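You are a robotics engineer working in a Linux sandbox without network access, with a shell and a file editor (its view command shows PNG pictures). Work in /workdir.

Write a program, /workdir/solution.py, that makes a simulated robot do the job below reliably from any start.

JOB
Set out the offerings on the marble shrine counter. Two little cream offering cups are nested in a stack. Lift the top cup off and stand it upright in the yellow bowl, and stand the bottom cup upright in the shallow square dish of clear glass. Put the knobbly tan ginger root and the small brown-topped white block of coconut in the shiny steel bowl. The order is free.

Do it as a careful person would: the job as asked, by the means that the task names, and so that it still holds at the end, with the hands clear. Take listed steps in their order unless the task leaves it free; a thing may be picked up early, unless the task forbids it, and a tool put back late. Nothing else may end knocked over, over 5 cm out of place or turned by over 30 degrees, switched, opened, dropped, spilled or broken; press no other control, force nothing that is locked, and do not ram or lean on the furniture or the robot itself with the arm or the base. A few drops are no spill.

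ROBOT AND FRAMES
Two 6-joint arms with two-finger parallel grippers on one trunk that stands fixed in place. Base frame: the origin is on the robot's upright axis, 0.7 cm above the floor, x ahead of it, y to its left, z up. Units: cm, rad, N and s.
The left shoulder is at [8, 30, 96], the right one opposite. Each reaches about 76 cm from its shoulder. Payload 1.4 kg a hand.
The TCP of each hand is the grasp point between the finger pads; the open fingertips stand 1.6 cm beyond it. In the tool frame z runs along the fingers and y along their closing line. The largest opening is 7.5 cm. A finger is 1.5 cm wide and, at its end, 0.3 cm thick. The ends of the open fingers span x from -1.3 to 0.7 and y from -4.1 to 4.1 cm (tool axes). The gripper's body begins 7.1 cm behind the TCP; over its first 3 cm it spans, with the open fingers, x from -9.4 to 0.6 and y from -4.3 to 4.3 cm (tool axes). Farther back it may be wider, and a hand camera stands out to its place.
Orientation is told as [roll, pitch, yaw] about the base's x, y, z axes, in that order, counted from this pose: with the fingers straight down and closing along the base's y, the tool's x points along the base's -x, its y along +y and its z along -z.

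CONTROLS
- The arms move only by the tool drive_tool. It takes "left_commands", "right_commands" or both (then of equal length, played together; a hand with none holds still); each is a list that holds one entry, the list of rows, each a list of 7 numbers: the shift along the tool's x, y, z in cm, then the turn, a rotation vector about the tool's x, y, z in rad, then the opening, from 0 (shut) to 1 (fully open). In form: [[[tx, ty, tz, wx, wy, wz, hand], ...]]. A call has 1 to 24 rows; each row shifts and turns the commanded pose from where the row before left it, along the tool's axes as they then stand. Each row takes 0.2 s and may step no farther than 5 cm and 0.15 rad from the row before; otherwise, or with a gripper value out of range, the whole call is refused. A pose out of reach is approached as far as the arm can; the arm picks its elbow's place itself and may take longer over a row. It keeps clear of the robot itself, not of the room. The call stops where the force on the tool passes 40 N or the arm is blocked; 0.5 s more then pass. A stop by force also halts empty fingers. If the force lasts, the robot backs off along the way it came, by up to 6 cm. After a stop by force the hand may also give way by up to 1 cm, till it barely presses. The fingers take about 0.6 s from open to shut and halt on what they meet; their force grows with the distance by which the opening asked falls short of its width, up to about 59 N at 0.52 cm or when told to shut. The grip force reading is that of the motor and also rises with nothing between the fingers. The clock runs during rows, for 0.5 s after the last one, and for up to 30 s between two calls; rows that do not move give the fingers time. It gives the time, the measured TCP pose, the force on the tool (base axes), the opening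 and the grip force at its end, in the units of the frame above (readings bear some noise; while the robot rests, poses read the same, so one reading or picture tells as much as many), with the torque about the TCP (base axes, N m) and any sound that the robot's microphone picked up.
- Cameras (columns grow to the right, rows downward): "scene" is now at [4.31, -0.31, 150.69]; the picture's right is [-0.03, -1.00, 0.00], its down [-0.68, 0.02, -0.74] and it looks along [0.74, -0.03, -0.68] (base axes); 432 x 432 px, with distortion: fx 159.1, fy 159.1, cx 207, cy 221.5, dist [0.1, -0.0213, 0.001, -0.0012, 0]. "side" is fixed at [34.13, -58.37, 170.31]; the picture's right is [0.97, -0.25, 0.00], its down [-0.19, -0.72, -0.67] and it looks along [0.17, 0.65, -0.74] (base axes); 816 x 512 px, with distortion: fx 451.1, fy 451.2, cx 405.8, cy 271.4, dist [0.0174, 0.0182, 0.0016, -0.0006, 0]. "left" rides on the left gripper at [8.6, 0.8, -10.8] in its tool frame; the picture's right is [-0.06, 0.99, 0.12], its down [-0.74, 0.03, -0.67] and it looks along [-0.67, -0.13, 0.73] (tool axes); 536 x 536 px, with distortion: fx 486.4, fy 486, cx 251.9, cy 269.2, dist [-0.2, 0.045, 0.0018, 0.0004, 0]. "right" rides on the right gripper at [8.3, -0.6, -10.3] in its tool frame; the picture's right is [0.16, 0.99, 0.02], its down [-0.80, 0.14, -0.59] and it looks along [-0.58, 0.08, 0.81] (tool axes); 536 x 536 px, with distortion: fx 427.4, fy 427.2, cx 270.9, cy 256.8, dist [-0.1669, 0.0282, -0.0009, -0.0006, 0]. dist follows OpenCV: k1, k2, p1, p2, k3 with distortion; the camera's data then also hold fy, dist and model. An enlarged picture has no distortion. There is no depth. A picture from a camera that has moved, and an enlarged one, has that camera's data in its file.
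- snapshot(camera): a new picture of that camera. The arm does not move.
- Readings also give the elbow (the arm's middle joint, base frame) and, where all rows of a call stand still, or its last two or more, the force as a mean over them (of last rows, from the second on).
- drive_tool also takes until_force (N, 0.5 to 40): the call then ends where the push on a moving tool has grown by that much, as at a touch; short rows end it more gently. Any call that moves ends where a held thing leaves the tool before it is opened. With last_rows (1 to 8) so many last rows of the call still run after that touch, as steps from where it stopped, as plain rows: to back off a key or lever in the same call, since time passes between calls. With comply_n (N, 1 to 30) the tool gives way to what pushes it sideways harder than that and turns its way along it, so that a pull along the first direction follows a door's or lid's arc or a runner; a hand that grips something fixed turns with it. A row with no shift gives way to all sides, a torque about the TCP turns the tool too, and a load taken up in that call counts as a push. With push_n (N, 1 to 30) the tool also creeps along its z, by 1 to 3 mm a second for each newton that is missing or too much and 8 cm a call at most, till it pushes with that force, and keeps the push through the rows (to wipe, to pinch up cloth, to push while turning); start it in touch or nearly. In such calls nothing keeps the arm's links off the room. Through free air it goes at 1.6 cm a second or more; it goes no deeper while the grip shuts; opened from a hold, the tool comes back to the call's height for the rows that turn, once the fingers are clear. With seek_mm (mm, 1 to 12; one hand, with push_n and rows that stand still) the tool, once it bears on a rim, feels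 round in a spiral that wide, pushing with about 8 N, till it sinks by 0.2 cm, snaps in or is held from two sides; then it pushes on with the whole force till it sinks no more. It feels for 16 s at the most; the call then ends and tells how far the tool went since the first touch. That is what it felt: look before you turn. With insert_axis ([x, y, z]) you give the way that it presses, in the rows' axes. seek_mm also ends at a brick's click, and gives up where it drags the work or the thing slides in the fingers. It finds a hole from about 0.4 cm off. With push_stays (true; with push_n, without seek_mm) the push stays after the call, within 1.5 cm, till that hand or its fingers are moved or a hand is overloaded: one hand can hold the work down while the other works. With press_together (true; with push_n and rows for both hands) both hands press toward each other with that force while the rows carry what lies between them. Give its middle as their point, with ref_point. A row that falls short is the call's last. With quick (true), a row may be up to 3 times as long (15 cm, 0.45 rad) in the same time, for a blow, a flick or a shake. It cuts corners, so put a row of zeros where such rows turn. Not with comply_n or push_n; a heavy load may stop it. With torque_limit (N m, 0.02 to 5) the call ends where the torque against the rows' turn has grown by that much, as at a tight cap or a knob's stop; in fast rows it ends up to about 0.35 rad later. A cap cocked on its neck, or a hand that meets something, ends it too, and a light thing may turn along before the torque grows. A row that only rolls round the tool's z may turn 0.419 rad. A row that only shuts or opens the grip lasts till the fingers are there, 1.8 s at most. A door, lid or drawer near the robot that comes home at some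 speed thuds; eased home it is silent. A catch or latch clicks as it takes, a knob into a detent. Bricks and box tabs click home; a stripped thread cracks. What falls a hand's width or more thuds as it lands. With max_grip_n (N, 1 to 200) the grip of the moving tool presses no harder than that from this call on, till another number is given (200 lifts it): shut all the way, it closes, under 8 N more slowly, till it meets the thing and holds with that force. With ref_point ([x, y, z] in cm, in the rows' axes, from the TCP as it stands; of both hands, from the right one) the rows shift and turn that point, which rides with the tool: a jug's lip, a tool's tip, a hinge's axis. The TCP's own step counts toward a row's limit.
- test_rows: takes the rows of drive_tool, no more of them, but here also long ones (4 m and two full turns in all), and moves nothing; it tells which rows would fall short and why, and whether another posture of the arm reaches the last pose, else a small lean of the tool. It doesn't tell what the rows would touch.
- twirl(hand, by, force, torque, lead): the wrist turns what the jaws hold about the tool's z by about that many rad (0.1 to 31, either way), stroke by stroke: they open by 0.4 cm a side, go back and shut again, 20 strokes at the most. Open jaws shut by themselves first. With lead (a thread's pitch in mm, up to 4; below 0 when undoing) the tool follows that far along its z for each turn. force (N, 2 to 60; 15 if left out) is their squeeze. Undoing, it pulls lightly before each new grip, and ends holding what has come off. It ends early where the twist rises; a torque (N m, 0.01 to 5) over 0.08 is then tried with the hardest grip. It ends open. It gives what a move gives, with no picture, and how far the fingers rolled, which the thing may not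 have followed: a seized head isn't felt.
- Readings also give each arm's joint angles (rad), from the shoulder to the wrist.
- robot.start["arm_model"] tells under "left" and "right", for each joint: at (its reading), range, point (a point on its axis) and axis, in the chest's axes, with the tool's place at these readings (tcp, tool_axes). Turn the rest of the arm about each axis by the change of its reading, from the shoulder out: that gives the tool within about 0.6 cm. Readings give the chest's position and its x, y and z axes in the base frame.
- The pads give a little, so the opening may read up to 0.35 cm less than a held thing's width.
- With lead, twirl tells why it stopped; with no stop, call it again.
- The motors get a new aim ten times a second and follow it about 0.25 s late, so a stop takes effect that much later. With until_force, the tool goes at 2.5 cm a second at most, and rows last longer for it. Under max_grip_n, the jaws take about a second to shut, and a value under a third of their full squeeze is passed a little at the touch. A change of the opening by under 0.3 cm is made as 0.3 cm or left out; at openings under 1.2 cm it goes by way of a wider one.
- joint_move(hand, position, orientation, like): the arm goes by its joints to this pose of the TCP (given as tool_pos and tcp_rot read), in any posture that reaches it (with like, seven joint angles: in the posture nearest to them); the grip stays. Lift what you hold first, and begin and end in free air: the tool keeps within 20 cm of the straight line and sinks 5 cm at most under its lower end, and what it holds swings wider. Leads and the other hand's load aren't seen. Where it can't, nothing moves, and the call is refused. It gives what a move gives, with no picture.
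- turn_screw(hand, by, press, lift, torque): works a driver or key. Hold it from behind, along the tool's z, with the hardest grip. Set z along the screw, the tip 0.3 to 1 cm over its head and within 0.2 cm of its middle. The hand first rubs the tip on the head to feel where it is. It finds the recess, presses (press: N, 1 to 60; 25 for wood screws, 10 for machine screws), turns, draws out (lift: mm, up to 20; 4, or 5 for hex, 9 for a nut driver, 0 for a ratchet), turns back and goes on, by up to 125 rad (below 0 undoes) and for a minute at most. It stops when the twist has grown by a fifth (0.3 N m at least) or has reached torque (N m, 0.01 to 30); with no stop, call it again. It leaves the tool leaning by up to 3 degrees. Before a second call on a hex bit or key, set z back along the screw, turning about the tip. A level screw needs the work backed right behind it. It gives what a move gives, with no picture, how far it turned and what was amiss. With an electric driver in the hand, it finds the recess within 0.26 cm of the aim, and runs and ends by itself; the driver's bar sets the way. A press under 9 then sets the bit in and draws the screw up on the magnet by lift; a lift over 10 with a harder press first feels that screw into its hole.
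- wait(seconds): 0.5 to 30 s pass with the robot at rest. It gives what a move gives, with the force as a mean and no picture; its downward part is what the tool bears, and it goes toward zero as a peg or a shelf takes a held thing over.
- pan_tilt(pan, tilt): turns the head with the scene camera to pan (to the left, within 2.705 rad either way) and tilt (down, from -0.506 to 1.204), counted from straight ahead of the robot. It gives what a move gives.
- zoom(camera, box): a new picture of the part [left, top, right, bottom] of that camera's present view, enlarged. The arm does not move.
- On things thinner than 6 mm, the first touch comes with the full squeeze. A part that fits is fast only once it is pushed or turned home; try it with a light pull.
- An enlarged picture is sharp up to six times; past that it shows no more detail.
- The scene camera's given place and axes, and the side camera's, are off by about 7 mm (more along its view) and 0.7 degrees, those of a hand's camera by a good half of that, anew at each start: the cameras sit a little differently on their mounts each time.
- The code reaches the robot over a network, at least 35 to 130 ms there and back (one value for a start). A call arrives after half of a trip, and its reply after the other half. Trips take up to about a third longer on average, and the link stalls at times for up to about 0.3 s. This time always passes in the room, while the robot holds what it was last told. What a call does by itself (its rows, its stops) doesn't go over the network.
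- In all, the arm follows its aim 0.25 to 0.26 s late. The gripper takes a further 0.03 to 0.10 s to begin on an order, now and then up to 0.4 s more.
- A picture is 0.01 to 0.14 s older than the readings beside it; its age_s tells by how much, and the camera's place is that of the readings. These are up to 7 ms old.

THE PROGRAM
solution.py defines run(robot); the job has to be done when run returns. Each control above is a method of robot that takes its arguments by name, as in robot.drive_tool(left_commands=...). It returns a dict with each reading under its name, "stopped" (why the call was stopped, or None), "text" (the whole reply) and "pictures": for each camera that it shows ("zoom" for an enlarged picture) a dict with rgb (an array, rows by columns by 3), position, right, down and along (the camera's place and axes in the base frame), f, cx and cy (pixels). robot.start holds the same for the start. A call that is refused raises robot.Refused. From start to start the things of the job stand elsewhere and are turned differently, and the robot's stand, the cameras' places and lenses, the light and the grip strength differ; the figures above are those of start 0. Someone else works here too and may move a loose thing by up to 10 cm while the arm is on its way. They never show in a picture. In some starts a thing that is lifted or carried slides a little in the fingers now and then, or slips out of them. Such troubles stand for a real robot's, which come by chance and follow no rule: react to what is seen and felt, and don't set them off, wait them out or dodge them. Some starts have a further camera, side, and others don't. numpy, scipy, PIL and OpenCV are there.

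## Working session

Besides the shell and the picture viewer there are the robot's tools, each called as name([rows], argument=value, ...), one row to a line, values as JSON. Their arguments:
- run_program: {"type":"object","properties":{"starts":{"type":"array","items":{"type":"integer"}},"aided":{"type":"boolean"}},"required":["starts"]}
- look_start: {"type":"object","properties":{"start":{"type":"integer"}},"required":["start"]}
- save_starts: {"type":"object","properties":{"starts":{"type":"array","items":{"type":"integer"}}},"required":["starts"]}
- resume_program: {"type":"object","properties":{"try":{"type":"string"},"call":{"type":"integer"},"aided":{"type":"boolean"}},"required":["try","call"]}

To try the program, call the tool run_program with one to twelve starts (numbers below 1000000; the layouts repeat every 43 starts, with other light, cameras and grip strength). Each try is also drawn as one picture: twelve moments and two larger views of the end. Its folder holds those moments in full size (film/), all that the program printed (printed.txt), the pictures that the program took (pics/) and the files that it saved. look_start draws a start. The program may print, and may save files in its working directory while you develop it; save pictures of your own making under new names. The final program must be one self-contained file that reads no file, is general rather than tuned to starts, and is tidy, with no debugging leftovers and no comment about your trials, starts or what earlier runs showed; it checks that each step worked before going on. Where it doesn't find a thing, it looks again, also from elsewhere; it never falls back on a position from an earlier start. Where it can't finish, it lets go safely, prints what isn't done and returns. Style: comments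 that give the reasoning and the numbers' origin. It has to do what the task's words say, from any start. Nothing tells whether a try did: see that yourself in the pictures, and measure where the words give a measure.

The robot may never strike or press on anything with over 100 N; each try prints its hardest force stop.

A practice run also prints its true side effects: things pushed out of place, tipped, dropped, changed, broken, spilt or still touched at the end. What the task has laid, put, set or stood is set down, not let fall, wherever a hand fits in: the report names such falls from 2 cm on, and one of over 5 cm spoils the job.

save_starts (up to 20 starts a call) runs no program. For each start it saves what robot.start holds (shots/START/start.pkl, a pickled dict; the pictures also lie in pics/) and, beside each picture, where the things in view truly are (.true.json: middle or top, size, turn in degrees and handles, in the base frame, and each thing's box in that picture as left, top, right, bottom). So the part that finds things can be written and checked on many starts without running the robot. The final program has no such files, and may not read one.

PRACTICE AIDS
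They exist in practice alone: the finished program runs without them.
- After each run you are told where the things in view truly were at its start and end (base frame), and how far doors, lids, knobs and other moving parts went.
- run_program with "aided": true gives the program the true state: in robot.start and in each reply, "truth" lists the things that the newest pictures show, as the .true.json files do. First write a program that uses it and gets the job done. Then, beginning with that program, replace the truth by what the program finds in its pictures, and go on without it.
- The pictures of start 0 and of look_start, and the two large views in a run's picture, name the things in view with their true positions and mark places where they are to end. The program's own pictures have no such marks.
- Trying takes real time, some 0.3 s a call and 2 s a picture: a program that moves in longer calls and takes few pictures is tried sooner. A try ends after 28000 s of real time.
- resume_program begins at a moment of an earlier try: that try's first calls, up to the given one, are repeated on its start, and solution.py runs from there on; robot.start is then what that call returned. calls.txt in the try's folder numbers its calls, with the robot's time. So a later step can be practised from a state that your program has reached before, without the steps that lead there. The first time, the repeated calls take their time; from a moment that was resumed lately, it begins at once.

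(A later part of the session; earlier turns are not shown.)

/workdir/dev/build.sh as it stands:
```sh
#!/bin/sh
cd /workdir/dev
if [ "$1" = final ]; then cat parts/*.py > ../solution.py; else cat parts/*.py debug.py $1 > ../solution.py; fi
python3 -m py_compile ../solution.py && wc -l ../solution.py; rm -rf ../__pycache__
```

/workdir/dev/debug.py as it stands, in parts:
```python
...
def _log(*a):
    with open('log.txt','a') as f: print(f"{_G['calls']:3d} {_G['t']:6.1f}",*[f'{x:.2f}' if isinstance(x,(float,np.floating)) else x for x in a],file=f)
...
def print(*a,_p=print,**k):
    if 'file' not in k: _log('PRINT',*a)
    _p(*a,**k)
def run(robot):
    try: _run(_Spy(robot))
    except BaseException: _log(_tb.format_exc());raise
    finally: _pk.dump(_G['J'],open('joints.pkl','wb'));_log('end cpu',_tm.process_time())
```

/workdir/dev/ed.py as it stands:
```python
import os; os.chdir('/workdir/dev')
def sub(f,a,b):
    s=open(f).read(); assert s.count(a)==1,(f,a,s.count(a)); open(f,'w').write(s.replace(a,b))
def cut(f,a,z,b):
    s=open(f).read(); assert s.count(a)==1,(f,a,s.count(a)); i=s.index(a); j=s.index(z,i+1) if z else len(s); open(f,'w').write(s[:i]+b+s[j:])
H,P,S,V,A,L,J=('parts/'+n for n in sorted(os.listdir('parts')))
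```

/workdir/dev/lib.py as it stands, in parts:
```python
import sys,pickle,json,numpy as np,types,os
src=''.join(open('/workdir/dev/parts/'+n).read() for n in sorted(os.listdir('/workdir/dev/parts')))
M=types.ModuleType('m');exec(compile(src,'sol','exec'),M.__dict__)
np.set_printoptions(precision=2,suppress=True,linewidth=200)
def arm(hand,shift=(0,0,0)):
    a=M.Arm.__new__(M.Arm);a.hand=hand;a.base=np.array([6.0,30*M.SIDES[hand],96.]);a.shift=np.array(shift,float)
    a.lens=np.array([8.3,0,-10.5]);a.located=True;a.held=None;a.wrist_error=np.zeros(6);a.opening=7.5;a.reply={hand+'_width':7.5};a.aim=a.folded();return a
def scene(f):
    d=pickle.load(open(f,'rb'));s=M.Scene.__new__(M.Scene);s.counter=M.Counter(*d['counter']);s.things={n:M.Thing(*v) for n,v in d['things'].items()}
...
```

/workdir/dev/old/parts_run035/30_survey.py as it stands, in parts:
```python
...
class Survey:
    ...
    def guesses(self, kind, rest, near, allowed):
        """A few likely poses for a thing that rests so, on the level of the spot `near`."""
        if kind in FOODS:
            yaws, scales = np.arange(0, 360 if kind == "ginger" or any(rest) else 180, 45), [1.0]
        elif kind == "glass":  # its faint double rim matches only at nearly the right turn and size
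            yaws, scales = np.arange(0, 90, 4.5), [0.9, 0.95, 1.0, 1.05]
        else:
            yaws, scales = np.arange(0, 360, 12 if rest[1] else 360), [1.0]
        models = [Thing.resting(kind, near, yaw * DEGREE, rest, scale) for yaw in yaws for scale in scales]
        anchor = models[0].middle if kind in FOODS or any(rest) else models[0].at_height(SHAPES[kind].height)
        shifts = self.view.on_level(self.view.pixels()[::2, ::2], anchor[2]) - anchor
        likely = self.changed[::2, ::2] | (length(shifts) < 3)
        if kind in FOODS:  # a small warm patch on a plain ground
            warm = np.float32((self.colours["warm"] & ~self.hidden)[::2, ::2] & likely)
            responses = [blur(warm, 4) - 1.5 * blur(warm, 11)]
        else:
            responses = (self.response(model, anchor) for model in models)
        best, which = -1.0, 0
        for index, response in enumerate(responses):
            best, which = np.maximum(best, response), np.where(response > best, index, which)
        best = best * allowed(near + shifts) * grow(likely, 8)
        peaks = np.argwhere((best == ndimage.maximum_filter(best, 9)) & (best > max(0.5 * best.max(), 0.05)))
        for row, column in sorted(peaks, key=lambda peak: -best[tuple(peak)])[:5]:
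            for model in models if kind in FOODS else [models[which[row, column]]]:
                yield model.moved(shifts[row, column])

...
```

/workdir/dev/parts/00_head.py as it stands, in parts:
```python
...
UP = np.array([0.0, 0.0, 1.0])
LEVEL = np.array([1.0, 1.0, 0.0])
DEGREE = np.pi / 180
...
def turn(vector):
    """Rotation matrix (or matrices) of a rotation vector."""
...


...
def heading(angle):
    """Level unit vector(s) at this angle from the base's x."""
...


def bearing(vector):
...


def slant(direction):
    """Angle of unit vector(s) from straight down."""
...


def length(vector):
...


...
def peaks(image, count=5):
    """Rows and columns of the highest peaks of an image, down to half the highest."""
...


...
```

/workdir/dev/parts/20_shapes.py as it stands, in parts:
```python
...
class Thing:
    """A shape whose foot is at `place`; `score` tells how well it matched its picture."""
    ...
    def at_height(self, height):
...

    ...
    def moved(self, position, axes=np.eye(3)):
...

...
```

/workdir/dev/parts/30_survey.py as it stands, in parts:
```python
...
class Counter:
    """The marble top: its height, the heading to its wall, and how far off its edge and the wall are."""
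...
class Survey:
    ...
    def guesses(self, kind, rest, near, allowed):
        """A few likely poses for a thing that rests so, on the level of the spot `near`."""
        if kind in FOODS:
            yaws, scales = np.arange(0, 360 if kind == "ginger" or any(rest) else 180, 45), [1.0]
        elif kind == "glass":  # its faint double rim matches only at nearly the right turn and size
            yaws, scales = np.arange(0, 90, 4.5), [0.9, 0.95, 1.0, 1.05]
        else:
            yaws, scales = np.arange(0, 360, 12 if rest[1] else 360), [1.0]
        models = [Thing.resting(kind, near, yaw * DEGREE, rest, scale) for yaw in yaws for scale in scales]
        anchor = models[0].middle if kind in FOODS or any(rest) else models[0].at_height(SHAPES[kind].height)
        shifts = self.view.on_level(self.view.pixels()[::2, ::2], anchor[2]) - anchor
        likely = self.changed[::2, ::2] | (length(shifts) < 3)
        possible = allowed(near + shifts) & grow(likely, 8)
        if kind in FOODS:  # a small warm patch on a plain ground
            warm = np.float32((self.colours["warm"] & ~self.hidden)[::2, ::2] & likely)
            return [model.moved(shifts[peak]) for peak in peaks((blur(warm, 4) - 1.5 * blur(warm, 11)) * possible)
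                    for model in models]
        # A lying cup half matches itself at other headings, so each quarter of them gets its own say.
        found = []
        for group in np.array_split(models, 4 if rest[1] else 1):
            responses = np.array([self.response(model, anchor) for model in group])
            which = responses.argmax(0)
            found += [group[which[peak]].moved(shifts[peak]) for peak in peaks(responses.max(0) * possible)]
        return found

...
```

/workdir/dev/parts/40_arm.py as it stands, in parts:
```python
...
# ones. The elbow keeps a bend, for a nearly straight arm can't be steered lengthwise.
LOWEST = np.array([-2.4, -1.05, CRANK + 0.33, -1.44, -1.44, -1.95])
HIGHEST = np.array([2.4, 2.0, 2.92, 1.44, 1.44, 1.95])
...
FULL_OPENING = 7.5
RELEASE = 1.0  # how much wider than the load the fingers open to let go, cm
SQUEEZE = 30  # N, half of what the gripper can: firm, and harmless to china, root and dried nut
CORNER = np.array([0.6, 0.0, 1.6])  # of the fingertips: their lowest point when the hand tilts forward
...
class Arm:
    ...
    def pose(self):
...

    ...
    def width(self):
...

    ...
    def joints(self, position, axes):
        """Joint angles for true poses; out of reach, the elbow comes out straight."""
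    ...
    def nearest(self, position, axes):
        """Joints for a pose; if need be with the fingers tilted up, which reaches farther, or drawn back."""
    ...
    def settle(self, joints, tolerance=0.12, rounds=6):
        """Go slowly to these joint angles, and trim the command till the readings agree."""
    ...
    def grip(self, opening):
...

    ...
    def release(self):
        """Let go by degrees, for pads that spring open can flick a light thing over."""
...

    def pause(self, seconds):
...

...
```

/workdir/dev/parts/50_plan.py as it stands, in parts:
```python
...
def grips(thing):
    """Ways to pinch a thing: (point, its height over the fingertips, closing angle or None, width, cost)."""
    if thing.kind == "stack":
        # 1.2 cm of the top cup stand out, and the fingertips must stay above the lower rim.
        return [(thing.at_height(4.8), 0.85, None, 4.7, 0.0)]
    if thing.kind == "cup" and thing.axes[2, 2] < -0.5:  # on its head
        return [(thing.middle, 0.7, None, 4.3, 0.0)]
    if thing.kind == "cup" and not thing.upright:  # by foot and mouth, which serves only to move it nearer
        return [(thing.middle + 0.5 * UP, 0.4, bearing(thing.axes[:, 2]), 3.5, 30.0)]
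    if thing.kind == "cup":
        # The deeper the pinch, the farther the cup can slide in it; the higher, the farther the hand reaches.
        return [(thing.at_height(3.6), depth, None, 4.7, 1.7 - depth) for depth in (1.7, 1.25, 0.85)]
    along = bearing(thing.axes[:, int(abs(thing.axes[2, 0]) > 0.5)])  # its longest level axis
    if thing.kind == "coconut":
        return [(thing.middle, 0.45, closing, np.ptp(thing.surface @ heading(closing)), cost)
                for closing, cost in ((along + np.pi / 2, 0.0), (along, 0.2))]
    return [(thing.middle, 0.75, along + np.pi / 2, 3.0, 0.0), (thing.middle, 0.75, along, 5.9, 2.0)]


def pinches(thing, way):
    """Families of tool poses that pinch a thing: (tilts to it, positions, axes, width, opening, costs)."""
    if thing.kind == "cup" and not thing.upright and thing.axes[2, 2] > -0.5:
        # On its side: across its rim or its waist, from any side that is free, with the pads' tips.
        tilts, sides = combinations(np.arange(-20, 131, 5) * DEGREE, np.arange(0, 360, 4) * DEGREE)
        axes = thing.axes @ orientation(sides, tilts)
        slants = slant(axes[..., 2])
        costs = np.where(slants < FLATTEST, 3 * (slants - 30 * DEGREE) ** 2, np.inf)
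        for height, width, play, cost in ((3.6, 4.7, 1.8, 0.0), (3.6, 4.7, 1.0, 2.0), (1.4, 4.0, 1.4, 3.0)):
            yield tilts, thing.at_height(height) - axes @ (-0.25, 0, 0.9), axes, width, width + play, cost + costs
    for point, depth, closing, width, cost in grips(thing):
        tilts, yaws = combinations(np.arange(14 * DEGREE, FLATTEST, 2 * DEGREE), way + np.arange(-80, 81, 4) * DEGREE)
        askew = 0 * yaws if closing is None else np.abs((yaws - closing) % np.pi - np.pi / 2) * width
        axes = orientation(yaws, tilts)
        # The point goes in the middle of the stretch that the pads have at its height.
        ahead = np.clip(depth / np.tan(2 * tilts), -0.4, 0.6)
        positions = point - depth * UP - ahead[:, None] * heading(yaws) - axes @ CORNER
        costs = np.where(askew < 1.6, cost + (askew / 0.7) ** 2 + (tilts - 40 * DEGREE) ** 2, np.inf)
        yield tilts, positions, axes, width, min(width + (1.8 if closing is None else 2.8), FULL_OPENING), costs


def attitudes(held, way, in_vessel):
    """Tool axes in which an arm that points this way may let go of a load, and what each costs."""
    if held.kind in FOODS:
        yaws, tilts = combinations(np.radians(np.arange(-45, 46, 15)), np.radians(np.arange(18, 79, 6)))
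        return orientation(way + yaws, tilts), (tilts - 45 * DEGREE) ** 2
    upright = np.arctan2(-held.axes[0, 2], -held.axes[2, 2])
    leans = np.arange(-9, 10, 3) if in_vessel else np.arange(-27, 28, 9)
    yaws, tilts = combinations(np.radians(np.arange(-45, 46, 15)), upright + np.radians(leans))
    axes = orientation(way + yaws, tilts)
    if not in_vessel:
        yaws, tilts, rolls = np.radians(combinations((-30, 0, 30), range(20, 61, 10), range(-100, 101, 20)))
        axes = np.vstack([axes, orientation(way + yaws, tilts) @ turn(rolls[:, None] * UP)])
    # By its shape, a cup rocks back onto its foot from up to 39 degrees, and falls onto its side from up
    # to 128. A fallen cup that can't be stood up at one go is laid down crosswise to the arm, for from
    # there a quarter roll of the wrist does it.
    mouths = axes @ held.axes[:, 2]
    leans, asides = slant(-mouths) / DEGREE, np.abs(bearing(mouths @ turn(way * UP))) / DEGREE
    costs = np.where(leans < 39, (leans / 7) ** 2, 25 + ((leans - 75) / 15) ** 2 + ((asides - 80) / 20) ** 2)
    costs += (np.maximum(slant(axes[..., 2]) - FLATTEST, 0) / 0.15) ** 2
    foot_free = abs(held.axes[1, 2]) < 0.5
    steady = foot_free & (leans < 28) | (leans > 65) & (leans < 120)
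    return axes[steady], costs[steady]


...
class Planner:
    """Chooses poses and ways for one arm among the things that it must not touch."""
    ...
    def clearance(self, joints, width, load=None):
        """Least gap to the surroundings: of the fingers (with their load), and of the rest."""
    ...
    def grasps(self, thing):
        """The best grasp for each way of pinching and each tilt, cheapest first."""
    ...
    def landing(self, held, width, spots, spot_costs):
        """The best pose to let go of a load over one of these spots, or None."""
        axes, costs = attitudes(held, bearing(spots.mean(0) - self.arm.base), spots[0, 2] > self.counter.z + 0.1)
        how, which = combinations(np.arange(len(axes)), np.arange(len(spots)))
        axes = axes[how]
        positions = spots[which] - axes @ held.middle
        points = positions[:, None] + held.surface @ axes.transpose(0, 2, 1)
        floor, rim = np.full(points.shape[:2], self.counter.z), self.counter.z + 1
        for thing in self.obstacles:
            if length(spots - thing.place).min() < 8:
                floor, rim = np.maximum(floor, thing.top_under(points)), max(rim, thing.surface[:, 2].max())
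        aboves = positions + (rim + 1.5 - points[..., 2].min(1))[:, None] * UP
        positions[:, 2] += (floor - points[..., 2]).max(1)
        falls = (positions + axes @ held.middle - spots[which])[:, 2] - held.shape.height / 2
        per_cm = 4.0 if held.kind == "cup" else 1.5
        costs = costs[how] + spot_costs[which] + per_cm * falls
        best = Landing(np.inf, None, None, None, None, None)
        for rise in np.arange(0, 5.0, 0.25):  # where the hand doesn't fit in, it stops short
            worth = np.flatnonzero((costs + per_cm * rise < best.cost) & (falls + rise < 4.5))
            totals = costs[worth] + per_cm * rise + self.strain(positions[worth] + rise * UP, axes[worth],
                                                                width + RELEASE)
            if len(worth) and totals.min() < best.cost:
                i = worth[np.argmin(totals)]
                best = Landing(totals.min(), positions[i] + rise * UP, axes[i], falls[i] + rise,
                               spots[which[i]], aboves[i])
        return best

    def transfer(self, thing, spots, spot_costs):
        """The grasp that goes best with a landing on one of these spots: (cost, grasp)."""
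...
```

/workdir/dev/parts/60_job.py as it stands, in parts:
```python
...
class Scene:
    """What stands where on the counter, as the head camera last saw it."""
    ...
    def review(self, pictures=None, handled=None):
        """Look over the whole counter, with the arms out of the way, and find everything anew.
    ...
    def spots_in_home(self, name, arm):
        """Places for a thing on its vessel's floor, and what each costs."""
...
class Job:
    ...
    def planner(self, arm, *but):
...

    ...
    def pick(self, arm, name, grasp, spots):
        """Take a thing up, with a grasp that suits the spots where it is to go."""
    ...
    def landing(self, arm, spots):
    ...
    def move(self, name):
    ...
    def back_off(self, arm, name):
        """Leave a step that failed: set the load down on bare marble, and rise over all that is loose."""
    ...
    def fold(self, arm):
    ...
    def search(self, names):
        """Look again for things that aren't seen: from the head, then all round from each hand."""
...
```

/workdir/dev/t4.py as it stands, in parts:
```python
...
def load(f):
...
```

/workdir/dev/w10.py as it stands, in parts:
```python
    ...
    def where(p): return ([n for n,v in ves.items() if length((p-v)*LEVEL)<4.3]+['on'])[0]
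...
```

```bash
cd /workdir/dev; cat > e.py <<'EOF'
from ed import *
sub(V,'''            responses = np.array([self.response(model, anchor) for model in group])
            which = responses.argmax(0)
            found += [group[which[peak]].moved(shifts[peak]) for peak in peaks(responses.max(0) * possible)]
''','''            best, which = -1.0, 0
            for index, model in enumerate(group):
                response = self.response(model, anchor)
                best, which = np.maximum(best, response), np.where(response > best, index, which)
            found += [group[which[peak]].moved(shifts[peak]) for peak in peaks(best * possible)]
''')
sub('debug.py',"_log('end cpu',_tm.process_time())","_log('end cpu',_tm.process_time(),'rss',__import__('resource').getrusage(0).ru_maxrss>>10)")
EOF
python3 e.py; cat x5.py | head -30; cd ../runs; for s in 54 57 63 66 46 65; do echo $s; grep -E "landing|touch|truth" 037_start$s/log.txt | grep -B1 -A1 -m1 touch | cut -c1-120; done
cat > /workdir/dev/x7.py <<'EOF'

def _exp(robot):
    job=Job(robot);sc=job.scene
    job.move('top cup')
    name='bottom cup'
    if name not in sc.things: return
    arm=min(job.arms,key=lambda a:length(sc.things[name].place-a.base));C=sc.counter
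    def cup():
        r=robot.snapshot(camera='scene');cs=[t for t in r['truth'] if t['name']=='offering cup']
        r=robot.snapshot(camera=arm.hand);cs+=[t for t in r['truth'] if t['name']=='offering cup']
        return min(cs,key=lambda t:length((t['centre']-arm.pose()[0])*LEVEL))
    _tr=Planner.transfer
    def flat(s,th,*a):
        gs=[g for g in s.grasps(th) if g.position[2]>0 and abs((th.at_height(3.6)-g.position-g.axes@CORNER)[2]-0.85)<0.05]
        g=max(gs,key=lambda g:slant(g.axes[:,2])-0.01*g.cost,default=None);return 0,g
    for i in range(16):
        style='ABCD'[i%4]
        try:
            if name in sc.missing: job.search({name})
            if name in sc.missing: return
            for k in range(3):
                if not sc.things[name].upright: job.move(name)
            if not sc.things[name].upright: return
            Planner.transfer=flat
            g=job.planner(arm,name).transfer(sc.things[name])[1]
            if g is None: return
            try: job.pick(arm,name,g,(None,None))
            finally: Planner.transfer=_tr
            arm.settle(arm.nearest(g.position+2.6*UP,g.axes),0.2,2)
            a=cup();w=arm.width();arm.held=None
            def op(o,f=30,n=2): arm.reply=robot.drive_tool(**{arm.hand+'_commands':[[[0]*6+[min(o/7.5,1)]]*n]},max_grip_n=f);arm.opening=min(o,7.5)
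            if style=='A': arm.release()
            if style=='B': op(w+1)
            if style=='C': op(0,3,4);op(w+1)
            if style=='D': op(w+2.6)
            arm.pause(1);b=cup();d=(np.subtract(b['centre'],a['centre']))@turn(bearing(g.axes[:,2])*UP)
            _log('DROP',style,f"tilt {slant(g.axes[:,2])/DEGREE:.0f}",'lean',a.get('tilt',0),'->',b.get('tilt',0),'d',*d)
            sc.things[name]=Thing('cup',[*arm.pose()[0][:2],C.z])
        except Setback as e: _log('setback',e)
        job.back_off(arm,name);job.fold(arm);sc.review(handled=name)
_run=_exp
EOF
cd /workdir/dev; sh build.sh x7.py
```

```text
# development only: topple the bottom cup again and again, and let the job stand it up
def _work(self):
    rng=np.random.default_rng();scene=self.scene;N='bottom cup'
    for k in range(3):
        if not scene.is_home('top cup'): self.move('top cup')
    for rep in range(4):
        if N in scene.missing or not scene.things[N].upright: break
        grasp,arm,halt=self.plan(N)
        try:
            self.pick(arm,N,grasp,halt or scene.spots_in_home(N,arm))
            p,R=arm.pose();w=bearing(p-arm.base)
            R=orientation(w,rng.uniform(50,85)*DEGREE)@turn(rng.choice([-1,1])*rng.uniform(.9,1.8)*UP)
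            self.planner(arm).go(arm.nearest(p+UP+(3*scene.counter.inward if rep else 0),R));arm.release();arm.grip(7.5)
        except Setback as e: _log('setup',e)
        scene.things[N]=scene.things[N].moved(arm.pose()[0]-scene.things[N].middle)
        self.back_off(arm,N);self.fold(arm);_log('INJECT');scene.review(handled=N)
        for k in range(3):
            if N in scene.missing: self.search({N})
            if N in scene.missing or scene.things[N].upright: break
            try: self.move(N)
            except Setback as e: print(e);break
Job.work=_work
54
123  247.1   landing 9.53 yaw 19 tilt 70 fall 2.01 0.0s
131  255.8   touch [ 0.05 -0.02 -0.36] [(73.7, -6.5, 99.1, 6), (62.0, 1.4, 97.1, 0)]
143  270.8   truth |cup0 73.5,-6.2 y165 t0 |yell 73.8,-6.6 y-35 t0 |cup1 62.0,1.4 y175 t0 |glas 63.5,-27.3 y-23 t0 |ging
57
 37   60.5   landing 5.48 yaw 21 tilt 67 fall 0.81 0.0s
 45   66.9   touch [-0.06  0.15 -0.18] [(71.9, -3.9, 97.6, 2), (56.3, -2.2, 96.3, 0)]
 57   79.6   truth |cup0 71.8,-3.7 y164 t0 |yell 71.6,-4.4 y75 t0 |cup1 56.3,-2.2 y175 t0 |glas 57.3,-27.1 y-53 t0 |ging
63
 38   64.7   landing 13.32 yaw 21 tilt 72 fall 2.63 0.0s
 46   70.9   touch [ 0.15 -0.02 -0.98] [(72.8, -3.8, 99.8, 5), (60.0, 2.0, 97.7, 0)]
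 58   83.7   truth |cup0 72.9,-3.9 y177 t0 |yell 72.9,-3.6 y107 t0 |cup1 60.0,2.0 y-174 t0 |glas 60.2,-28.7 y72 t0 |ging
66
 41   66.5   landing 12.24 yaw 22 tilt 73 fall 2.07 0.0s
 48   73.4   touch [-0.01  0.04  0.25] [(72.9, -4.1, 100.6, 4), (60.4, -0.5, 97.5, 0)]
 60   89.3   truth |cup0 73.9,-2.8 y165 t41 |yell 73.5,-3.8 y17 t0 |cup1 60.4,-0.5 y-177 t0 |glas 64.1,-26.9 y60 t0 |gin
46
 35   61.2   landing 5.10 yaw 12 tilt 59 fall 0.82 0.0s
 43   67.9   touch [ 0.02 -0.12  0.37] [(70.2, -16.7, 99.5, 3), (54.6, -7.9, 97.6, 0)]
 55   81.0   truth |cup0 70.4,-16.6 y162 t0 |yell 69.9,-16.8 y-179 t0 |cup1 54.6,-7.9 y174 t0 |glas 55.9,-40.5 y48 t0 |g
65
 38   71.5   landing 3.40 yaw 12 tilt 54 fall 0.26 0.0s
 45   78.8   touch [ 0.3  -0.06 -0.26] [(70.2, -14.6, 97.4, 2), (63.6, -4.2, 96.9, 0)]
 57   95.8   truth |cup0 70.0,-14.6 y173 t0 |yell 69.2,-14.9 y94 t0 |cup1 63.6,-4.2 y-179 t0 |glas 64.4,-32.4 y-95 t0 |g
1781 ../solution.py
```

run_program(starts=[8], aided=true)

```text
start 8: the program ran to its end; ended at 760 s after 582 calls; force stops 0; side effects: none; picture: runs/038_start8/film.png
truly, at the start (base frame, cm): offering cup middle [59.7, -17.1, 98.5], turned 175.0 degrees; yellow dish middle [59.4, -30.8, 98.6], turned -16.0 degrees; offering cup middle [59.7, -17.1, 97.3], turned 175.0 degrees; glass ashtray middle [56.9, -50.1, 96.8], turned 167.0 degrees; fresh ginger root middle [57.8, 9.7, 96.6], turned 2.0 degrees; weighing bowl middle [76.8, -8.0, 98.3], turned -120.0 degrees; dried coconut piece middle [61.6, 25.3, 96.3], turned 4.0 degrees; incense bowl middle [70.1, 38.8, 100.1], turned 124.0 degrees
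truly, at the end (base frame, cm): offering cup middle [59.3, -30.9, 97.7], turned 160.0 degrees; yellow dish middle [59.4, -30.8, 98.6], turned -16.0 degrees; offering cup middle [56.9, -18.0, 97.3], turned 135.0 degrees; glass ashtray middle [56.9, -50.1, 96.8], turned 167.0 degrees; fresh ginger root middle [57.8, 9.7, 96.6], turned 2.0 degrees; weighing bowl middle [76.8, -8.0, 98.3], turned -120.0 degrees; dried coconut piece middle [61.6, 25.3, 96.3], turned 4.0 degrees
```

```bash
cd /workdir/runs; grep -hE "DROP|setback|end cpu|Error" 038*/log.txt
```

```text
 63   92.6 setback the bottom cup is no longer where it was
 90  127.2 DROP B tilt 62 lean 0 -> 0 d -0.06 -0.13 -2.40
120  164.9 DROP C tilt 62 lean 1 -> 0 d 0.00 0.00 -2.50
148  201.3 DROP D tilt 62 lean 0 -> 76 d 4.30 0.34 -2.30
250  332.9 DROP A tilt 70 lean 0 -> 0 d 0.00 0.00 -2.70
268  362.2 setback the load slipped out of the right hand
330  444.5 DROP C tilt 70 lean 1 -> 0 d -0.19 0.05 -2.40
357  478.1 DROP D tilt 70 lean 1 -> 0 d 0.00 0.00 -2.40
387  515.0 DROP A tilt 70 lean 0 -> 0 d 0.00 0.00 -2.70
412  547.0 DROP B tilt 70 lean 1 -> 0 d 0.00 0.00 -2.40
440  582.4 DROP C tilt 70 lean 0 -> 0 d 0.12 0.07 -2.50
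465  615.0 DROP D tilt 70 lean 0 -> 0 d -0.10 0.02 -2.90
495  651.9 DROP A tilt 70 lean 0 -> 0 d 0.00 0.00 -2.70
520  684.4 DROP B tilt 70 lean 1 -> 0 d 0.00 0.00 -2.50
548  719.7 DROP C tilt 70 lean 1 -> 0 d 0.00 0.00 -2.50
575  753.5 DROP D tilt 70 lean 1 -> 0 d 0.00 0.00 -2.60
582  759.6 end cpu 216.42 rss 437
```

```bash
cd /workdir/dev; python3 - <<'EOF'
s=open('x7.py').read()
i=s.index('    for i in range(16):')
s=s[:i]+'''    rng=np.random.default_rng();n=0
    for i in range(7):
        if n>=36: break
        try:
            if name in sc.missing: job.search({name})
            for k in range(3):
                if name not in sc.missing and not sc.things[name].upright: job.move(name)
            if name in sc.missing or not sc.things[name].upright: return
            Planner.transfer=flat
            try:
                g=job.planner(arm,name).transfer(sc.things[name])[1]
                if g is None: return
                job.pick(arm,name,g,(None,None))
            finally: Planner.transfer=_tr
            P,R=arm.pose();P=P.copy();P[2]=g.position[2];h=heading(bearing(R[:,2]));arm.settle(arm.nearest(P+.3*UP,R),0.1,4);c0=np.array(cup()['centre']);arm.release();now=c0
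            while n<36:
                style='ABC'[n%3];n+=1;off=rng.choice([-.5,0,.5]);ln=rng.choice([-7,0,7])
                arm.opening=6.5
                arm.settle(arm.nearest(P+(np.array(cup()['centre'])-c0)*LEVEL+off*h,R),0.12,3);arm.grip(0)
                if abs(arm.width()-4.6)>.6: break
                arm.settle(arm.nearest(P+off*h+2.6*UP,turn(-ln*DEGREE*R[:,1])@R),0.3,1)
                a=cup();w=arm.width()
                if w<4: break
                def op(o,f=30,n=2): arm.reply=robot.drive_tool(**{arm.hand+'_commands':[[[0]*6+[min(o/7.5,1)]]*n]},max_grip_n=f);arm.opening=min(o,7.5)
                if style=='A': arm.release()
                if style=='B': op(w+1)
                if style=='C': op(0,3,4);op(w+1)
                arm.pause(1);b=cup();d=(np.subtract(b['centre'],a['centre']))@turn(bearing(g.axes[:,2])*UP)
                _log('DROP',style,'off',off,'ln',ln,f"tilt {slant(g.axes[:,2])/DEGREE:.0f}",'lean',a.get('tilt',0),'->',b.get('tilt',0),'d',*d)
                if b.get('tilt',0)>10: break
        except Setback as e: _log('setback',e)
        sc.things[name]=Thing('cup',[*arm.pose()[0][:2],C.z]);arm.opening=7.5
        job.back_off(arm,name);job.fold(arm);sc.review(handled=name)
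_run=_exp
'''
open('x7.py','w').write(s)
EOF
sh build.sh x7.py
cat > dr.py <<'EOF'
import sys,glob,numpy as np,collections
D=[l.split() for f in glob.glob(f'/workdir/runs/{sys.argv[1]}*/log.txt') for l in open(f) if 'DROP' in l]
for key in ((3,),(3,5),(3,7)):
    G=collections.defaultdict(list)
    for d in D: G[tuple(d[k] for k in key)].append((float(d[13])>10,np.hypot(float(d[15]),float(d[16])),float(d[17])))
    for k,v in sorted(G.items()):
        v=np.array(v);print(k,len(v),'tipped',int(v[:,0].sum()),'moved>0.6:',int((v[:,1]>.6).sum()),'fall %.1f'%v[:,2].mean())
EOF
```

```text
1789 ../solution.py
```

run_program(starts=[94,102,114,116,89,108], aided=true)

```text
start 94: the program ran to its end; ended at 198 s after 142 calls; force stops 0; side effects: offering cup tipped; offering cup was let fall 2 cm into its place; picture: runs/039_start94/film.png
truly, at the start (base frame, cm): offering cup middle [59.7, -17.1, 98.5], turned 175.0 degrees; yellow dish middle [59.4, -30.8, 98.6], turned -16.0 degrees; offering cup middle [59.7, -17.1, 97.3], turned 175.0 degrees; glass ashtray middle [56.9, -50.1, 96.8], turned 167.0 degrees; fresh ginger root middle [57.8, 9.7, 96.6], turned 2.0 degrees; weighing bowl middle [76.8, -8.0, 98.3], turned -120.0 degrees; dried coconut piece middle [61.6, 25.3, 96.3], turned 4.0 degrees; incense bowl middle [70.1, 38.8, 100.1], turned 124.0 degrees
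truly, at the end (base frame, cm): offering cup middle [59.9, -30.7, 97.7], turned 160.0 degrees; yellow dish middle [59.4, -30.8, 98.6], turned -16.0 degrees; offering cup middle [54.5, -16.6, 97.3], turned -106.0 degrees; glass ashtray middle [56.9, -50.1, 96.8], turned 167.0 degrees; fresh ginger root middle [57.8, 9.7, 96.6], turned 2.0 degrees; weighing bowl middle [76.8, -8.0, 98.3], turned -120.0 degrees; dried coconut piece middle [61.6, 25.3, 96.3], turned 4.0 degrees
Moving the bottom cup: the bottom cup is no longer where it was.
Moving the bottom cup: the bottom cup is no longer where it was.
Moving the bottom cup: the bottom cup is no longer where it was.

start 102: the program ran to its end; ended at 420 s after 323 calls; force stops 0; side effects: none; picture: runs/039_start102/film.png
truly, at the start (base frame, cm): offering cup middle [59.3, -8.9, 97.0], turned 177.0 degrees; yellow dish middle [59.3, -21.7, 97.1], turned -94.0 degrees; offering cup middle [59.3, -8.9, 95.8], turned 177.0 degrees; glass ashtray middle [55.6, -41.8, 95.3], turned 64.0 degrees; fresh ginger root middle [56.6, 16.1, 95.1], turned 82.0 degrees; weighing bowl middle [75.8, 10.7, 96.8], turned -40.0 degrees; dried coconut piece middle [63.5, 36.1, 94.8], turned 144.0 degrees; incense bowl middle [68.0, 48.5, 98.5], turned 170.0 degrees; pagoda ornament middle [72.9, -32.2, 109.4], turned 179.0 degrees; pagoda ornament middle [78.5, 32.3, 106.4], turned 131.0 degrees
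truly, at the end (base frame, cm): offering cup middle [59.2, -21.7, 96.2], turned 164.0 degrees; yellow dish middle [59.3, -21.7, 97.1], turned -94.0 degrees; offering cup middle [59.8, 28.6, 95.8], turned -80.0 degrees; glass ashtray middle [55.6, -41.8, 95.3], turned 64.0 degrees; fresh ginger root middle [56.6, 16.1, 95.1], turned 82.0 degrees; weighing bowl middle [75.8, 10.7, 96.8], turned -40.0 degrees; dried coconut piece middle [63.5, 36.1, 94.8], turned 144.0 degrees

start 114: the program ran to its end; ended at 214 s after 156 calls; force stops 0; side effects: none; picture: runs/039_start114/film.png
truly, at the start (base frame, cm): offering cup middle [57.8, 1.3, 97.2], turned -179.0 degrees; yellow dish middle [63.0, -18.5, 97.3], turned -89.0 degrees; offering cup middle [57.8, 1.3, 96.0], turned -179.0 degrees; glass ashtray middle [55.4, -33.4, 95.5], turned 65.0 degrees; fresh ginger root middle [54.5, 23.3, 95.3], turned 98.0 degrees; weighing bowl middle [74.2, 17.0, 97.0], turned 26.0 degrees; dried coconut piece middle [53.1, 34.4, 95.0], turned -53.0 degrees; incense bowl middle [61.3, 58.6, 98.7], turned 156.0 degrees
truly, at the end (base frame, cm): offering cup middle [63.4, -18.4, 96.4], turned 161.0 degrees; yellow dish middle [63.0, -18.5, 97.3], turned -89.0 degrees; offering cup middle [56.3, -48.3, 96.0], turned 19.0 degrees; glass ashtray middle [55.4, -33.4, 95.5], turned 65.0 degrees; fresh ginger root middle [54.5, 23.3, 95.3], turned 98.0 degrees; weighing bowl middle [74.2, 17.0, 97.0], turned 26.0 degrees; dried coconut piece middle [53.1, 34.4, 95.0], turned -53.0 degrees

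start 116: the program ran to its end; ended at 761 s after 537 calls; force stops 0; side effects: offering cup tipped; picture: runs/039_start116/film.png
truly, at the start (base frame, cm): offering cup middle [56.6, -9.3, 97.2], turned 175.0 degrees; yellow dish middle [54.1, -28.7, 97.2], turned -20.0 degrees; offering cup middle [56.6, -9.3, 96.0], turned 175.0 degrees; glass ashtray middle [54.0, -42.9, 95.4], turned 84.0 degrees; fresh ginger root middle [53.7, 20.0, 95.3], turned -174.0 degrees; weighing bowl middle [71.2, 5.0, 97.0], turned -85.0 degrees; dried coconut piece middle [63.5, 25.0, 95.0], turned 2.0 degrees; incense bowl middle [65.5, 47.9, 98.7], turned 146.0 degrees; pagoda ornament middle [77.2, 30.4, 105.7], turned -178.0 degrees; pagoda ornament middle [68.2, -32.4, 108.4], turned -155.0 degrees
truly, at the end (base frame, cm): offering cup middle [54.3, -28.6, 96.4], turned 162.0 degrees; yellow dish middle [54.2, -29.0, 97.2], turned -18.0 degrees; offering cup middle [50.8, -10.5, 96.0], turned 84.0 degrees; glass ashtray middle [54.0, -42.9, 95.4], turned 84.0 degrees; fresh ginger root middle [53.7, 20.0, 95.3], turned -174.0 degrees; weighing bowl middle [71.2, 5.0, 97.0], turned -85.0 degrees; dried coconut piece middle [63.5, 25.0, 95.0], turned 2.0 degrees
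Moving the bottom cup: the load slipped out of the right hand.
Moving the bottom cup: the load slipped out of the right hand.

start 89: the program ran to its end; ended at 829 s after 653 calls; force stops 0; side effects: offering cup broken; yellow dish was pushed out of place; offering cup was dropped, not set down; offering cup was let fall 6095 cm into its place; picture: runs/039_start89/film.png
truly, at the start (base frame, cm): offering cup middle [54.7, -7.7, 98.7], turned 174.0 degrees; yellow dish middle [70.0, -16.8, 98.8], turned -178.0 degrees; offering cup middle [54.7, -7.7, 97.6], turned 174.0 degrees; glass ashtray middle [55.9, -40.5, 97.1], turned 48.0 degrees; fresh ginger root middle [65.2, 19.7, 96.9], turned 154.0 degrees; weighing bowl middle [71.5, 2.4, 98.5], turned -32.0 degrees; dried coconut piece middle [54.5, 26.9, 96.6], turned -176.0 degrees; incense bowl middle [64.4, 48.0, 100.3], turned 135.0 degrees; pagoda ornament middle [78.3, 22.2, 107.0], turned -180.0 degrees; pagoda ornament middle [72.3, -34.8, 111.7], turned -150.0 degrees
truly, at the end (base frame, cm): offering cup middle [76.4, -14.0, 98.0], turned 133.0 degrees; yellow dish middle [74.8, -14.8, 98.8], turned 157.0 degrees; offering cup middle [-2126.9, 32.1, -5997.7], turned 68.0 degrees; glass ashtray middle [55.9, -40.5, 97.1], turned 48.0 degrees; fresh ginger root middle [65.2, 19.7, 96.9], turned 154.0 degrees; weighing bowl middle [71.5, 2.4, 98.5], turned -32.0 degrees; dried coconut piece middle [54.5, 26.9, 96.6], turned -176.0 degrees
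Moving the bottom cup: the load slipped out of the right hand.

start 108: the program ran to its end; ended at 235 s after 143 calls; force stops 0; side effects: offering cup tipped; picture: runs/039_start108/film.png
truly, at the start (base frame, cm): offering cup middle [63.8, -3.9, 98.0], turned -179.0 degrees; yellow dish middle [69.3, -14.7, 98.1], turned 91.0 degrees; offering cup middle [63.8, -3.9, 96.9], turned -179.0 degrees; glass ashtray middle [64.4, -32.4, 96.4], turned -95.0 degrees; fresh ginger root middle [61.5, 19.3, 96.2], turned -170.0 degrees; weighing bowl middle [76.3, 12.2, 97.9], turned -111.0 degrees; dried coconut piece middle [63.5, 27.2, 95.9], turned 131.0 degrees; incense bowl middle [66.9, 52.0, 99.6], turned 171.0 degrees; pagoda ornament middle [77.7, 38.7, 108.1], turned -171.0 degrees; pagoda ornament middle [80.7, -28.7, 109.7], turned -175.0 degrees
truly, at the end (base frame, cm): offering cup middle [70.0, -14.6, 97.3], turned 170.0 degrees; yellow dish middle [69.3, -14.7, 98.1], turned 91.0 degrees; offering cup middle [67.7, -6.3, 96.9], turned -98.0 degrees; glass ashtray middle [64.4, -32.4, 96.4], turned -95.0 degrees; fresh ginger root middle [61.5, 19.3, 96.2], turned -170.0 degrees; weighing bowl middle [76.3, 12.2, 97.9], turned -111.0 degrees; dried coconut piece middle [63.5, 27.2, 95.9], turned 131.0 degrees
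```

```bash
cd /workdir/dev; python3 dr.py 039; grep -h DROP ../runs/039*/log.txt | awk '$14>10'
```

```text
('A',) 11 tipped 6 moved>0.6: 6 fall -2.5
('B',) 9 tipped 7 moved>0.6: 8 fall -2.4
('C',) 5 tipped 3 moved>0.6: 3 fall -2.4
('A', '-0.50') 4 tipped 2 moved>0.6: 2 fall -2.4
('A', '0.00') 2 tipped 1 moved>0.6: 1 fall -2.5
('A', '0.50') 5 tipped 3 moved>0.6: 3 fall -2.5
('B', '-0.50') 5 tipped 4 moved>0.6: 5 fall -2.5
('B', '0.00') 2 tipped 2 moved>0.6: 2 fall -2.5
('B', '0.50') 2 tipped 1 moved>0.6: 1 fall -2.3
('C', '-0.50') 1 tipped 1 moved>0.6: 1 fall -2.2
('C', '0.00') 1 tipped 0 moved>0.6: 0 fall -2.4
('C', '0.50') 3 tipped 2 moved>0.6: 2 fall -2.4
('A', '-7') 2 tipped 2 moved>0.6: 2 fall -2.8
('A', '0') 8 tipped 3 moved>0.6: 3 fall -2.4
('A', '7') 1 tipped 1 moved>0.6: 1 fall -2.3
('B', '-7') 4 tipped 3 moved>0.6: 4 fall -2.5
('B', '0') 1 tipped 0 moved>0.6: 0 fall -2.4
('B', '7') 4 tipped 4 moved>0.6: 4 fall -2.4
('C', '-7') 1 tipped 1 moved>0.6: 1 fall -2.3
('C', '0') 2 tipped 0 moved>0.6: 0 fall -2.4
('C', '7') 2 tipped 2 moved>0.6: 2 fall -2.4
 96  122.0 DROP A off 0.50 ln 0 tilt 70 lean 0 -> 75 d -0.72 4.41 -2.40
182  236.6 DROP B off -0.50 ln 7 tilt 70 lean 6 -> 75 d 4.68 -0.62 -2.40
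282  358.9 DROP A off 0.50 ln 0 tilt 70 lean 1 -> 76 d -3.26 2.32 -2.10
108  139.4 DROP B off 0.00 ln 7 tilt 70 lean 6 -> 76 d 2.72 -3.96 -2.50
115  152.0 DROP A off 0.00 ln -7 tilt 70 lean 7 -> 76 d -4.70 -0.65 -2.50
106  157.1 DROP A off 0.50 ln -7 tilt 62 lean 7 -> 76 d -3.11 1.91 -3.10
302  454.9 DROP B off 0.50 ln 7 tilt 70 lean 6 -> 75 d 4.50 0.72 -2.30
452  651.1 DROP A off -0.50 ln 0 tilt 70 lean 5 -> 75 d -3.28 -3.31 -2.40
530  753.7 DROP B off -0.50 ln -7 tilt 70 lean 7 -> 76 d -4.77 -0.59 -2.70
 92  120.8 DROP A off -0.50 ln 7 tilt 70 lean 6 -> 74 d 2.39 -4.00 -2.30
167  217.9 DROP B off 0.00 ln 7 tilt 70 lean 6 -> 76 d 4.31 0.23 -2.40
272  356.8 DROP C off -0.50 ln 7 tilt 70 lean 5 -> 76 d 3.06 -3.15 -2.20
361  466.6 DROP B off -0.50 ln -7 tilt 70 lean 7 -> 76 d -3.67 0.71 -2.30
434  563.4 DROP C off 0.50 ln -7 tilt 70 lean 7 -> 76 d -3.91 0.83 -2.30
540  691.6 DROP C off 0.50 ln 7 tilt 70 lean 7 -> 75 d 4.87 -1.04 -2.60
108  131.0 DROP B off -0.50 ln -7 tilt 70 lean 7 -> 76 d -4.28 1.96 -2.70
```

```bash
cd /workdir/dev; cat > t6.py <<'EOF'
from lib import *
def table(tag,**subs):
    s=src
    for a,b in subs.values():
        assert a in s,a
        s=s.replace(a,b)
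    exec(compile(s,'sol','exec'),M.__dict__)
    out=[]
    for D in (66,68,69,70,71,72,73):
        a=arm('right');C=M.Counter(95.3,0,50,90);sc=M.Scene.__new__(M.Scene)
        Y=M.Thing('yellow',[8+D,-30,C.z]);S=M.Thing('stack',[58,-10,C.z]);sc.things={'yellow':Y}
        sp=sc.spots_in_home('top cup',a);P=M.Planner(a,C,[Y]);c,g=P.transfer(S,*sp)
        if not g: out.append('none');continue
        L=P.landing(g.held,4.6,*sp);j=a.joints(L.position,L.axes);f,r=P.clearance(j[None],4.6+M.RELEASE)
        out.append(f"{D}: {L.fall:.1f} t{M.slant(L.axes[:,2])/M.DEGREE:.0f}/{M.slant(g.axes[:,2])/M.DEGREE:.0f} s{L.spot[0]-8-D:.1f} f{f[0]:.1f} r{r[0]:.1f}")
    print(tag,' | '.join(out))
table('base')
hv=('per_cm = 4.0','per_cm = 20.0');ln=('(leans / 7) ** 2','(leans / 2) ** 2');fine=('np.arange(0, 5.0, 0.25)','np.arange(0, 5.0, 0.1)')
table('heavy',a=hv,b=ln,c=fine)
el=('CRANK + 0.33','CRANK + 0.12')
table('elbow',a=hv,b=ln,c=fine,d=el)
rl=('RELEASE = 1.0','RELEASE = 0.4')
table('rel',a=hv,b=ln,c=fine,d=el,e=rl)
dp=('(4.8), 0.85','(4.8), 0.5')
table('depth',a=hv,b=ln,c=fine,d=el,e=rl,f=dp)
ah=('-0.4, 0.6)','-0.1, 0.6)')
table('ahead',a=hv,b=ln,c=fine,d=el,e=rl,f=dp,g=ah)
EOF
python3 t6.py; python3 - <<'EOF'
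import pickle,glob,json,numpy as np
d=pickle.load(open(glob.glob('/workdir/shots/1/start.pkl')[0],'rb'))
print([(j['range']) for j in d['arm_model']['right']['joints']] if 'joints' in d['arm_model']['right'] else d['arm_model']['right'])
Y=[];S=[]
for k in range(32):
    fs=glob.glob(f'/workdir/shots/{k}/**/*scene.true.json',recursive=True)
    if not fs: continue
    T=json.load(open(fs[0]));T=T if isinstance(T,list) else T.get('things',T)
    for t in T:
        c=t.get('centre',t.get('middle'))
        r=np.hypot(c[0]-6,abs(c[1])-30)-2
        if t['name']=='yellow dish':Y.append(round(r,1))
        if t['name']=='weighing bowl':S.append(round(r,1))
print(np.sort(Y));print(np.sort(S))
EOF
```

```text
base 66: 0.5 t62/62 s0.3 f0.2 r1.2 | 68: 1.0 t66/66 s0.3 f0.2 r0.7 | 69: 1.3 t67/64 s-0.3 f0.2 r0.7 | 70: 1.6 t69/66 s-0.7 f0.3 r0.4 | 71: 2.1 t72/66 s-0.7 f0.6 r0.2 | 72: 3.1 t76/70 s-0.7 f1.3 r0.2 | 73: 3.9 t79/70 s-1.1 f1.9 r0.3
heavy 66: 0.5 t62/62 s0.3 f0.2 r1.2 | 68: 0.8 t66/66 s0.3 f0.2 r0.5 | 69: 1.3 t67/64 s-0.3 f0.2 r0.7 | 70: 1.5 t68/68 s-1.1 f0.2 r0.6 | 71: 1.9 t71/68 s-1.1 f0.2 r0.2 | 72: 3.1 t76/70 s-0.7 f1.3 r0.2 | 73: 3.9 t79/70 s-1.1 f1.8 r0.2
elbow 66: 0.4 t60/60 s0.3 f0.2 r1.3 | 68: 0.8 t66/66 s0.3 f0.2 r0.5 | 69: 1.0 t67/70 s0.3 f0.2 r0.3 | 70: 1.4 t68/68 s-0.7 f0.2 r0.5 | 71: 1.6 t70/70 s-0.7 f0.2 r0.2 | 72: 2.4 t73/70 s-1.1 f0.6 r0.2 | 73: 3.1 t76/70 s-1.1 f1.2 r0.2
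rel 66: 0.3 t59/56 s0.0 f0.2 r1.3 | 68: 0.7 t64/64 s0.0 f0.2 r0.9 | 69: 0.8 t66/66 s0.0 f0.2 r0.5 | 70: 1.2 t66/66 s-1.1 f0.2 r0.9 | 71: 1.6 t70/70 s-0.7 f0.2 r0.2 | 72: 2.4 t73/70 s-1.1 f0.7 r0.2 | 73: 3.1 t76/70 s-1.1 f1.3 r0.2
depth 66: 0.0 t60/60 s0.0 f0.2 r1.3 | 68: 0.3 t64/64 s0.0 f0.2 r0.8 | 69: 0.5 t66/66 s0.0 f0.2 r0.5 | 70: 0.9 t66/66 s-1.1 f0.2 r0.9 | 71: 1.1 t69/66 s-1.1 f0.2 r0.3 | 72: 2.1 t73/70 s-1.1 f0.7 r0.2 | 73: 2.8 t76/70 s-1.1 f1.3 r0.2
ahead 66: 0.0 t60/60 s0.3 f0.2 r1.3 | 68: 0.3 t64/64 s0.3 f0.2 r0.8 | 69: 0.5 t66/66 s0.3 f0.2 r0.5 | 70: 1.0 t68/68 s-0.3 f0.2 r0.5 | 71: 1.1 t69/66 s-0.7 f0.2 r0.3 | 72: 1.6 t71/68 s-1.1 f0.2 r0.2 | 73: 2.8 t76/70 s-0.7 f1.3 r0.2
{'at': [-0.63198, 0.02443, 0.0, 1.58546, 1.52821, 1.58162, -0.6264], 'range': [[-2.58309, 3.01942], [-1.53589, 2.05949], [0.0, 0.0], [0.03491, 3.05433], [-1.53589, 1.53589], [0.03491, 3.10669], [-2.05949, 2.05949]], 'point': [[6.0, -30.0, -4.09], [7.62, -31.18, 0.0], [7.62, -31.18, 0.0], [8.14, -31.56, 26.39], [28.08, -46.16, 31.43], [31.28, -48.51, 24.04], [28.08, -46.22, 20.5]], 'axis': [[0.0, 0.0, 1.0], [0.5908, 0.8068, 0.0], [0.0, 0.0, 0.0], [0.5908, 0.8068, 0.0], [0.5908, 0.8068, 0.0], [-0.8068, 0.5908, -0.0033], [-0.0037, -0.0107, -0.9999]], 'slides': [False, False, False, False, False, False, False], 'tcp': [23.64, -46.33, 7.41], 'tool_axes': [[-1.0, 0.0057, 0.0037], [0.0057, 0.9999, -0.0107], [-0.0037, -0.0107, -0.9999]]}
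[38.6 40.8 44.7 45.4 46.1 46.7 48.7 49.3 50.5 50.6 51.4 51.4 51.5 51.9
 52.7 52.8 53.8 54.9 55.3 55.5 56.1 57.2 59.5 59.7 63.1 63.3 63.8 64.8
 68.7 69.9 70.1 70.4]
[43.6 46.3 47.1 50.  50.2 50.7 51.1 51.4 51.5 53.9 54.5 54.7 55.9 57.3
 59.1 60.3 61.  62.1 62.2 62.5 62.6 62.7 63.1 64.8 65.  65.6 67.4 67.8
 69.1 70.4 70.5 72.1]
```

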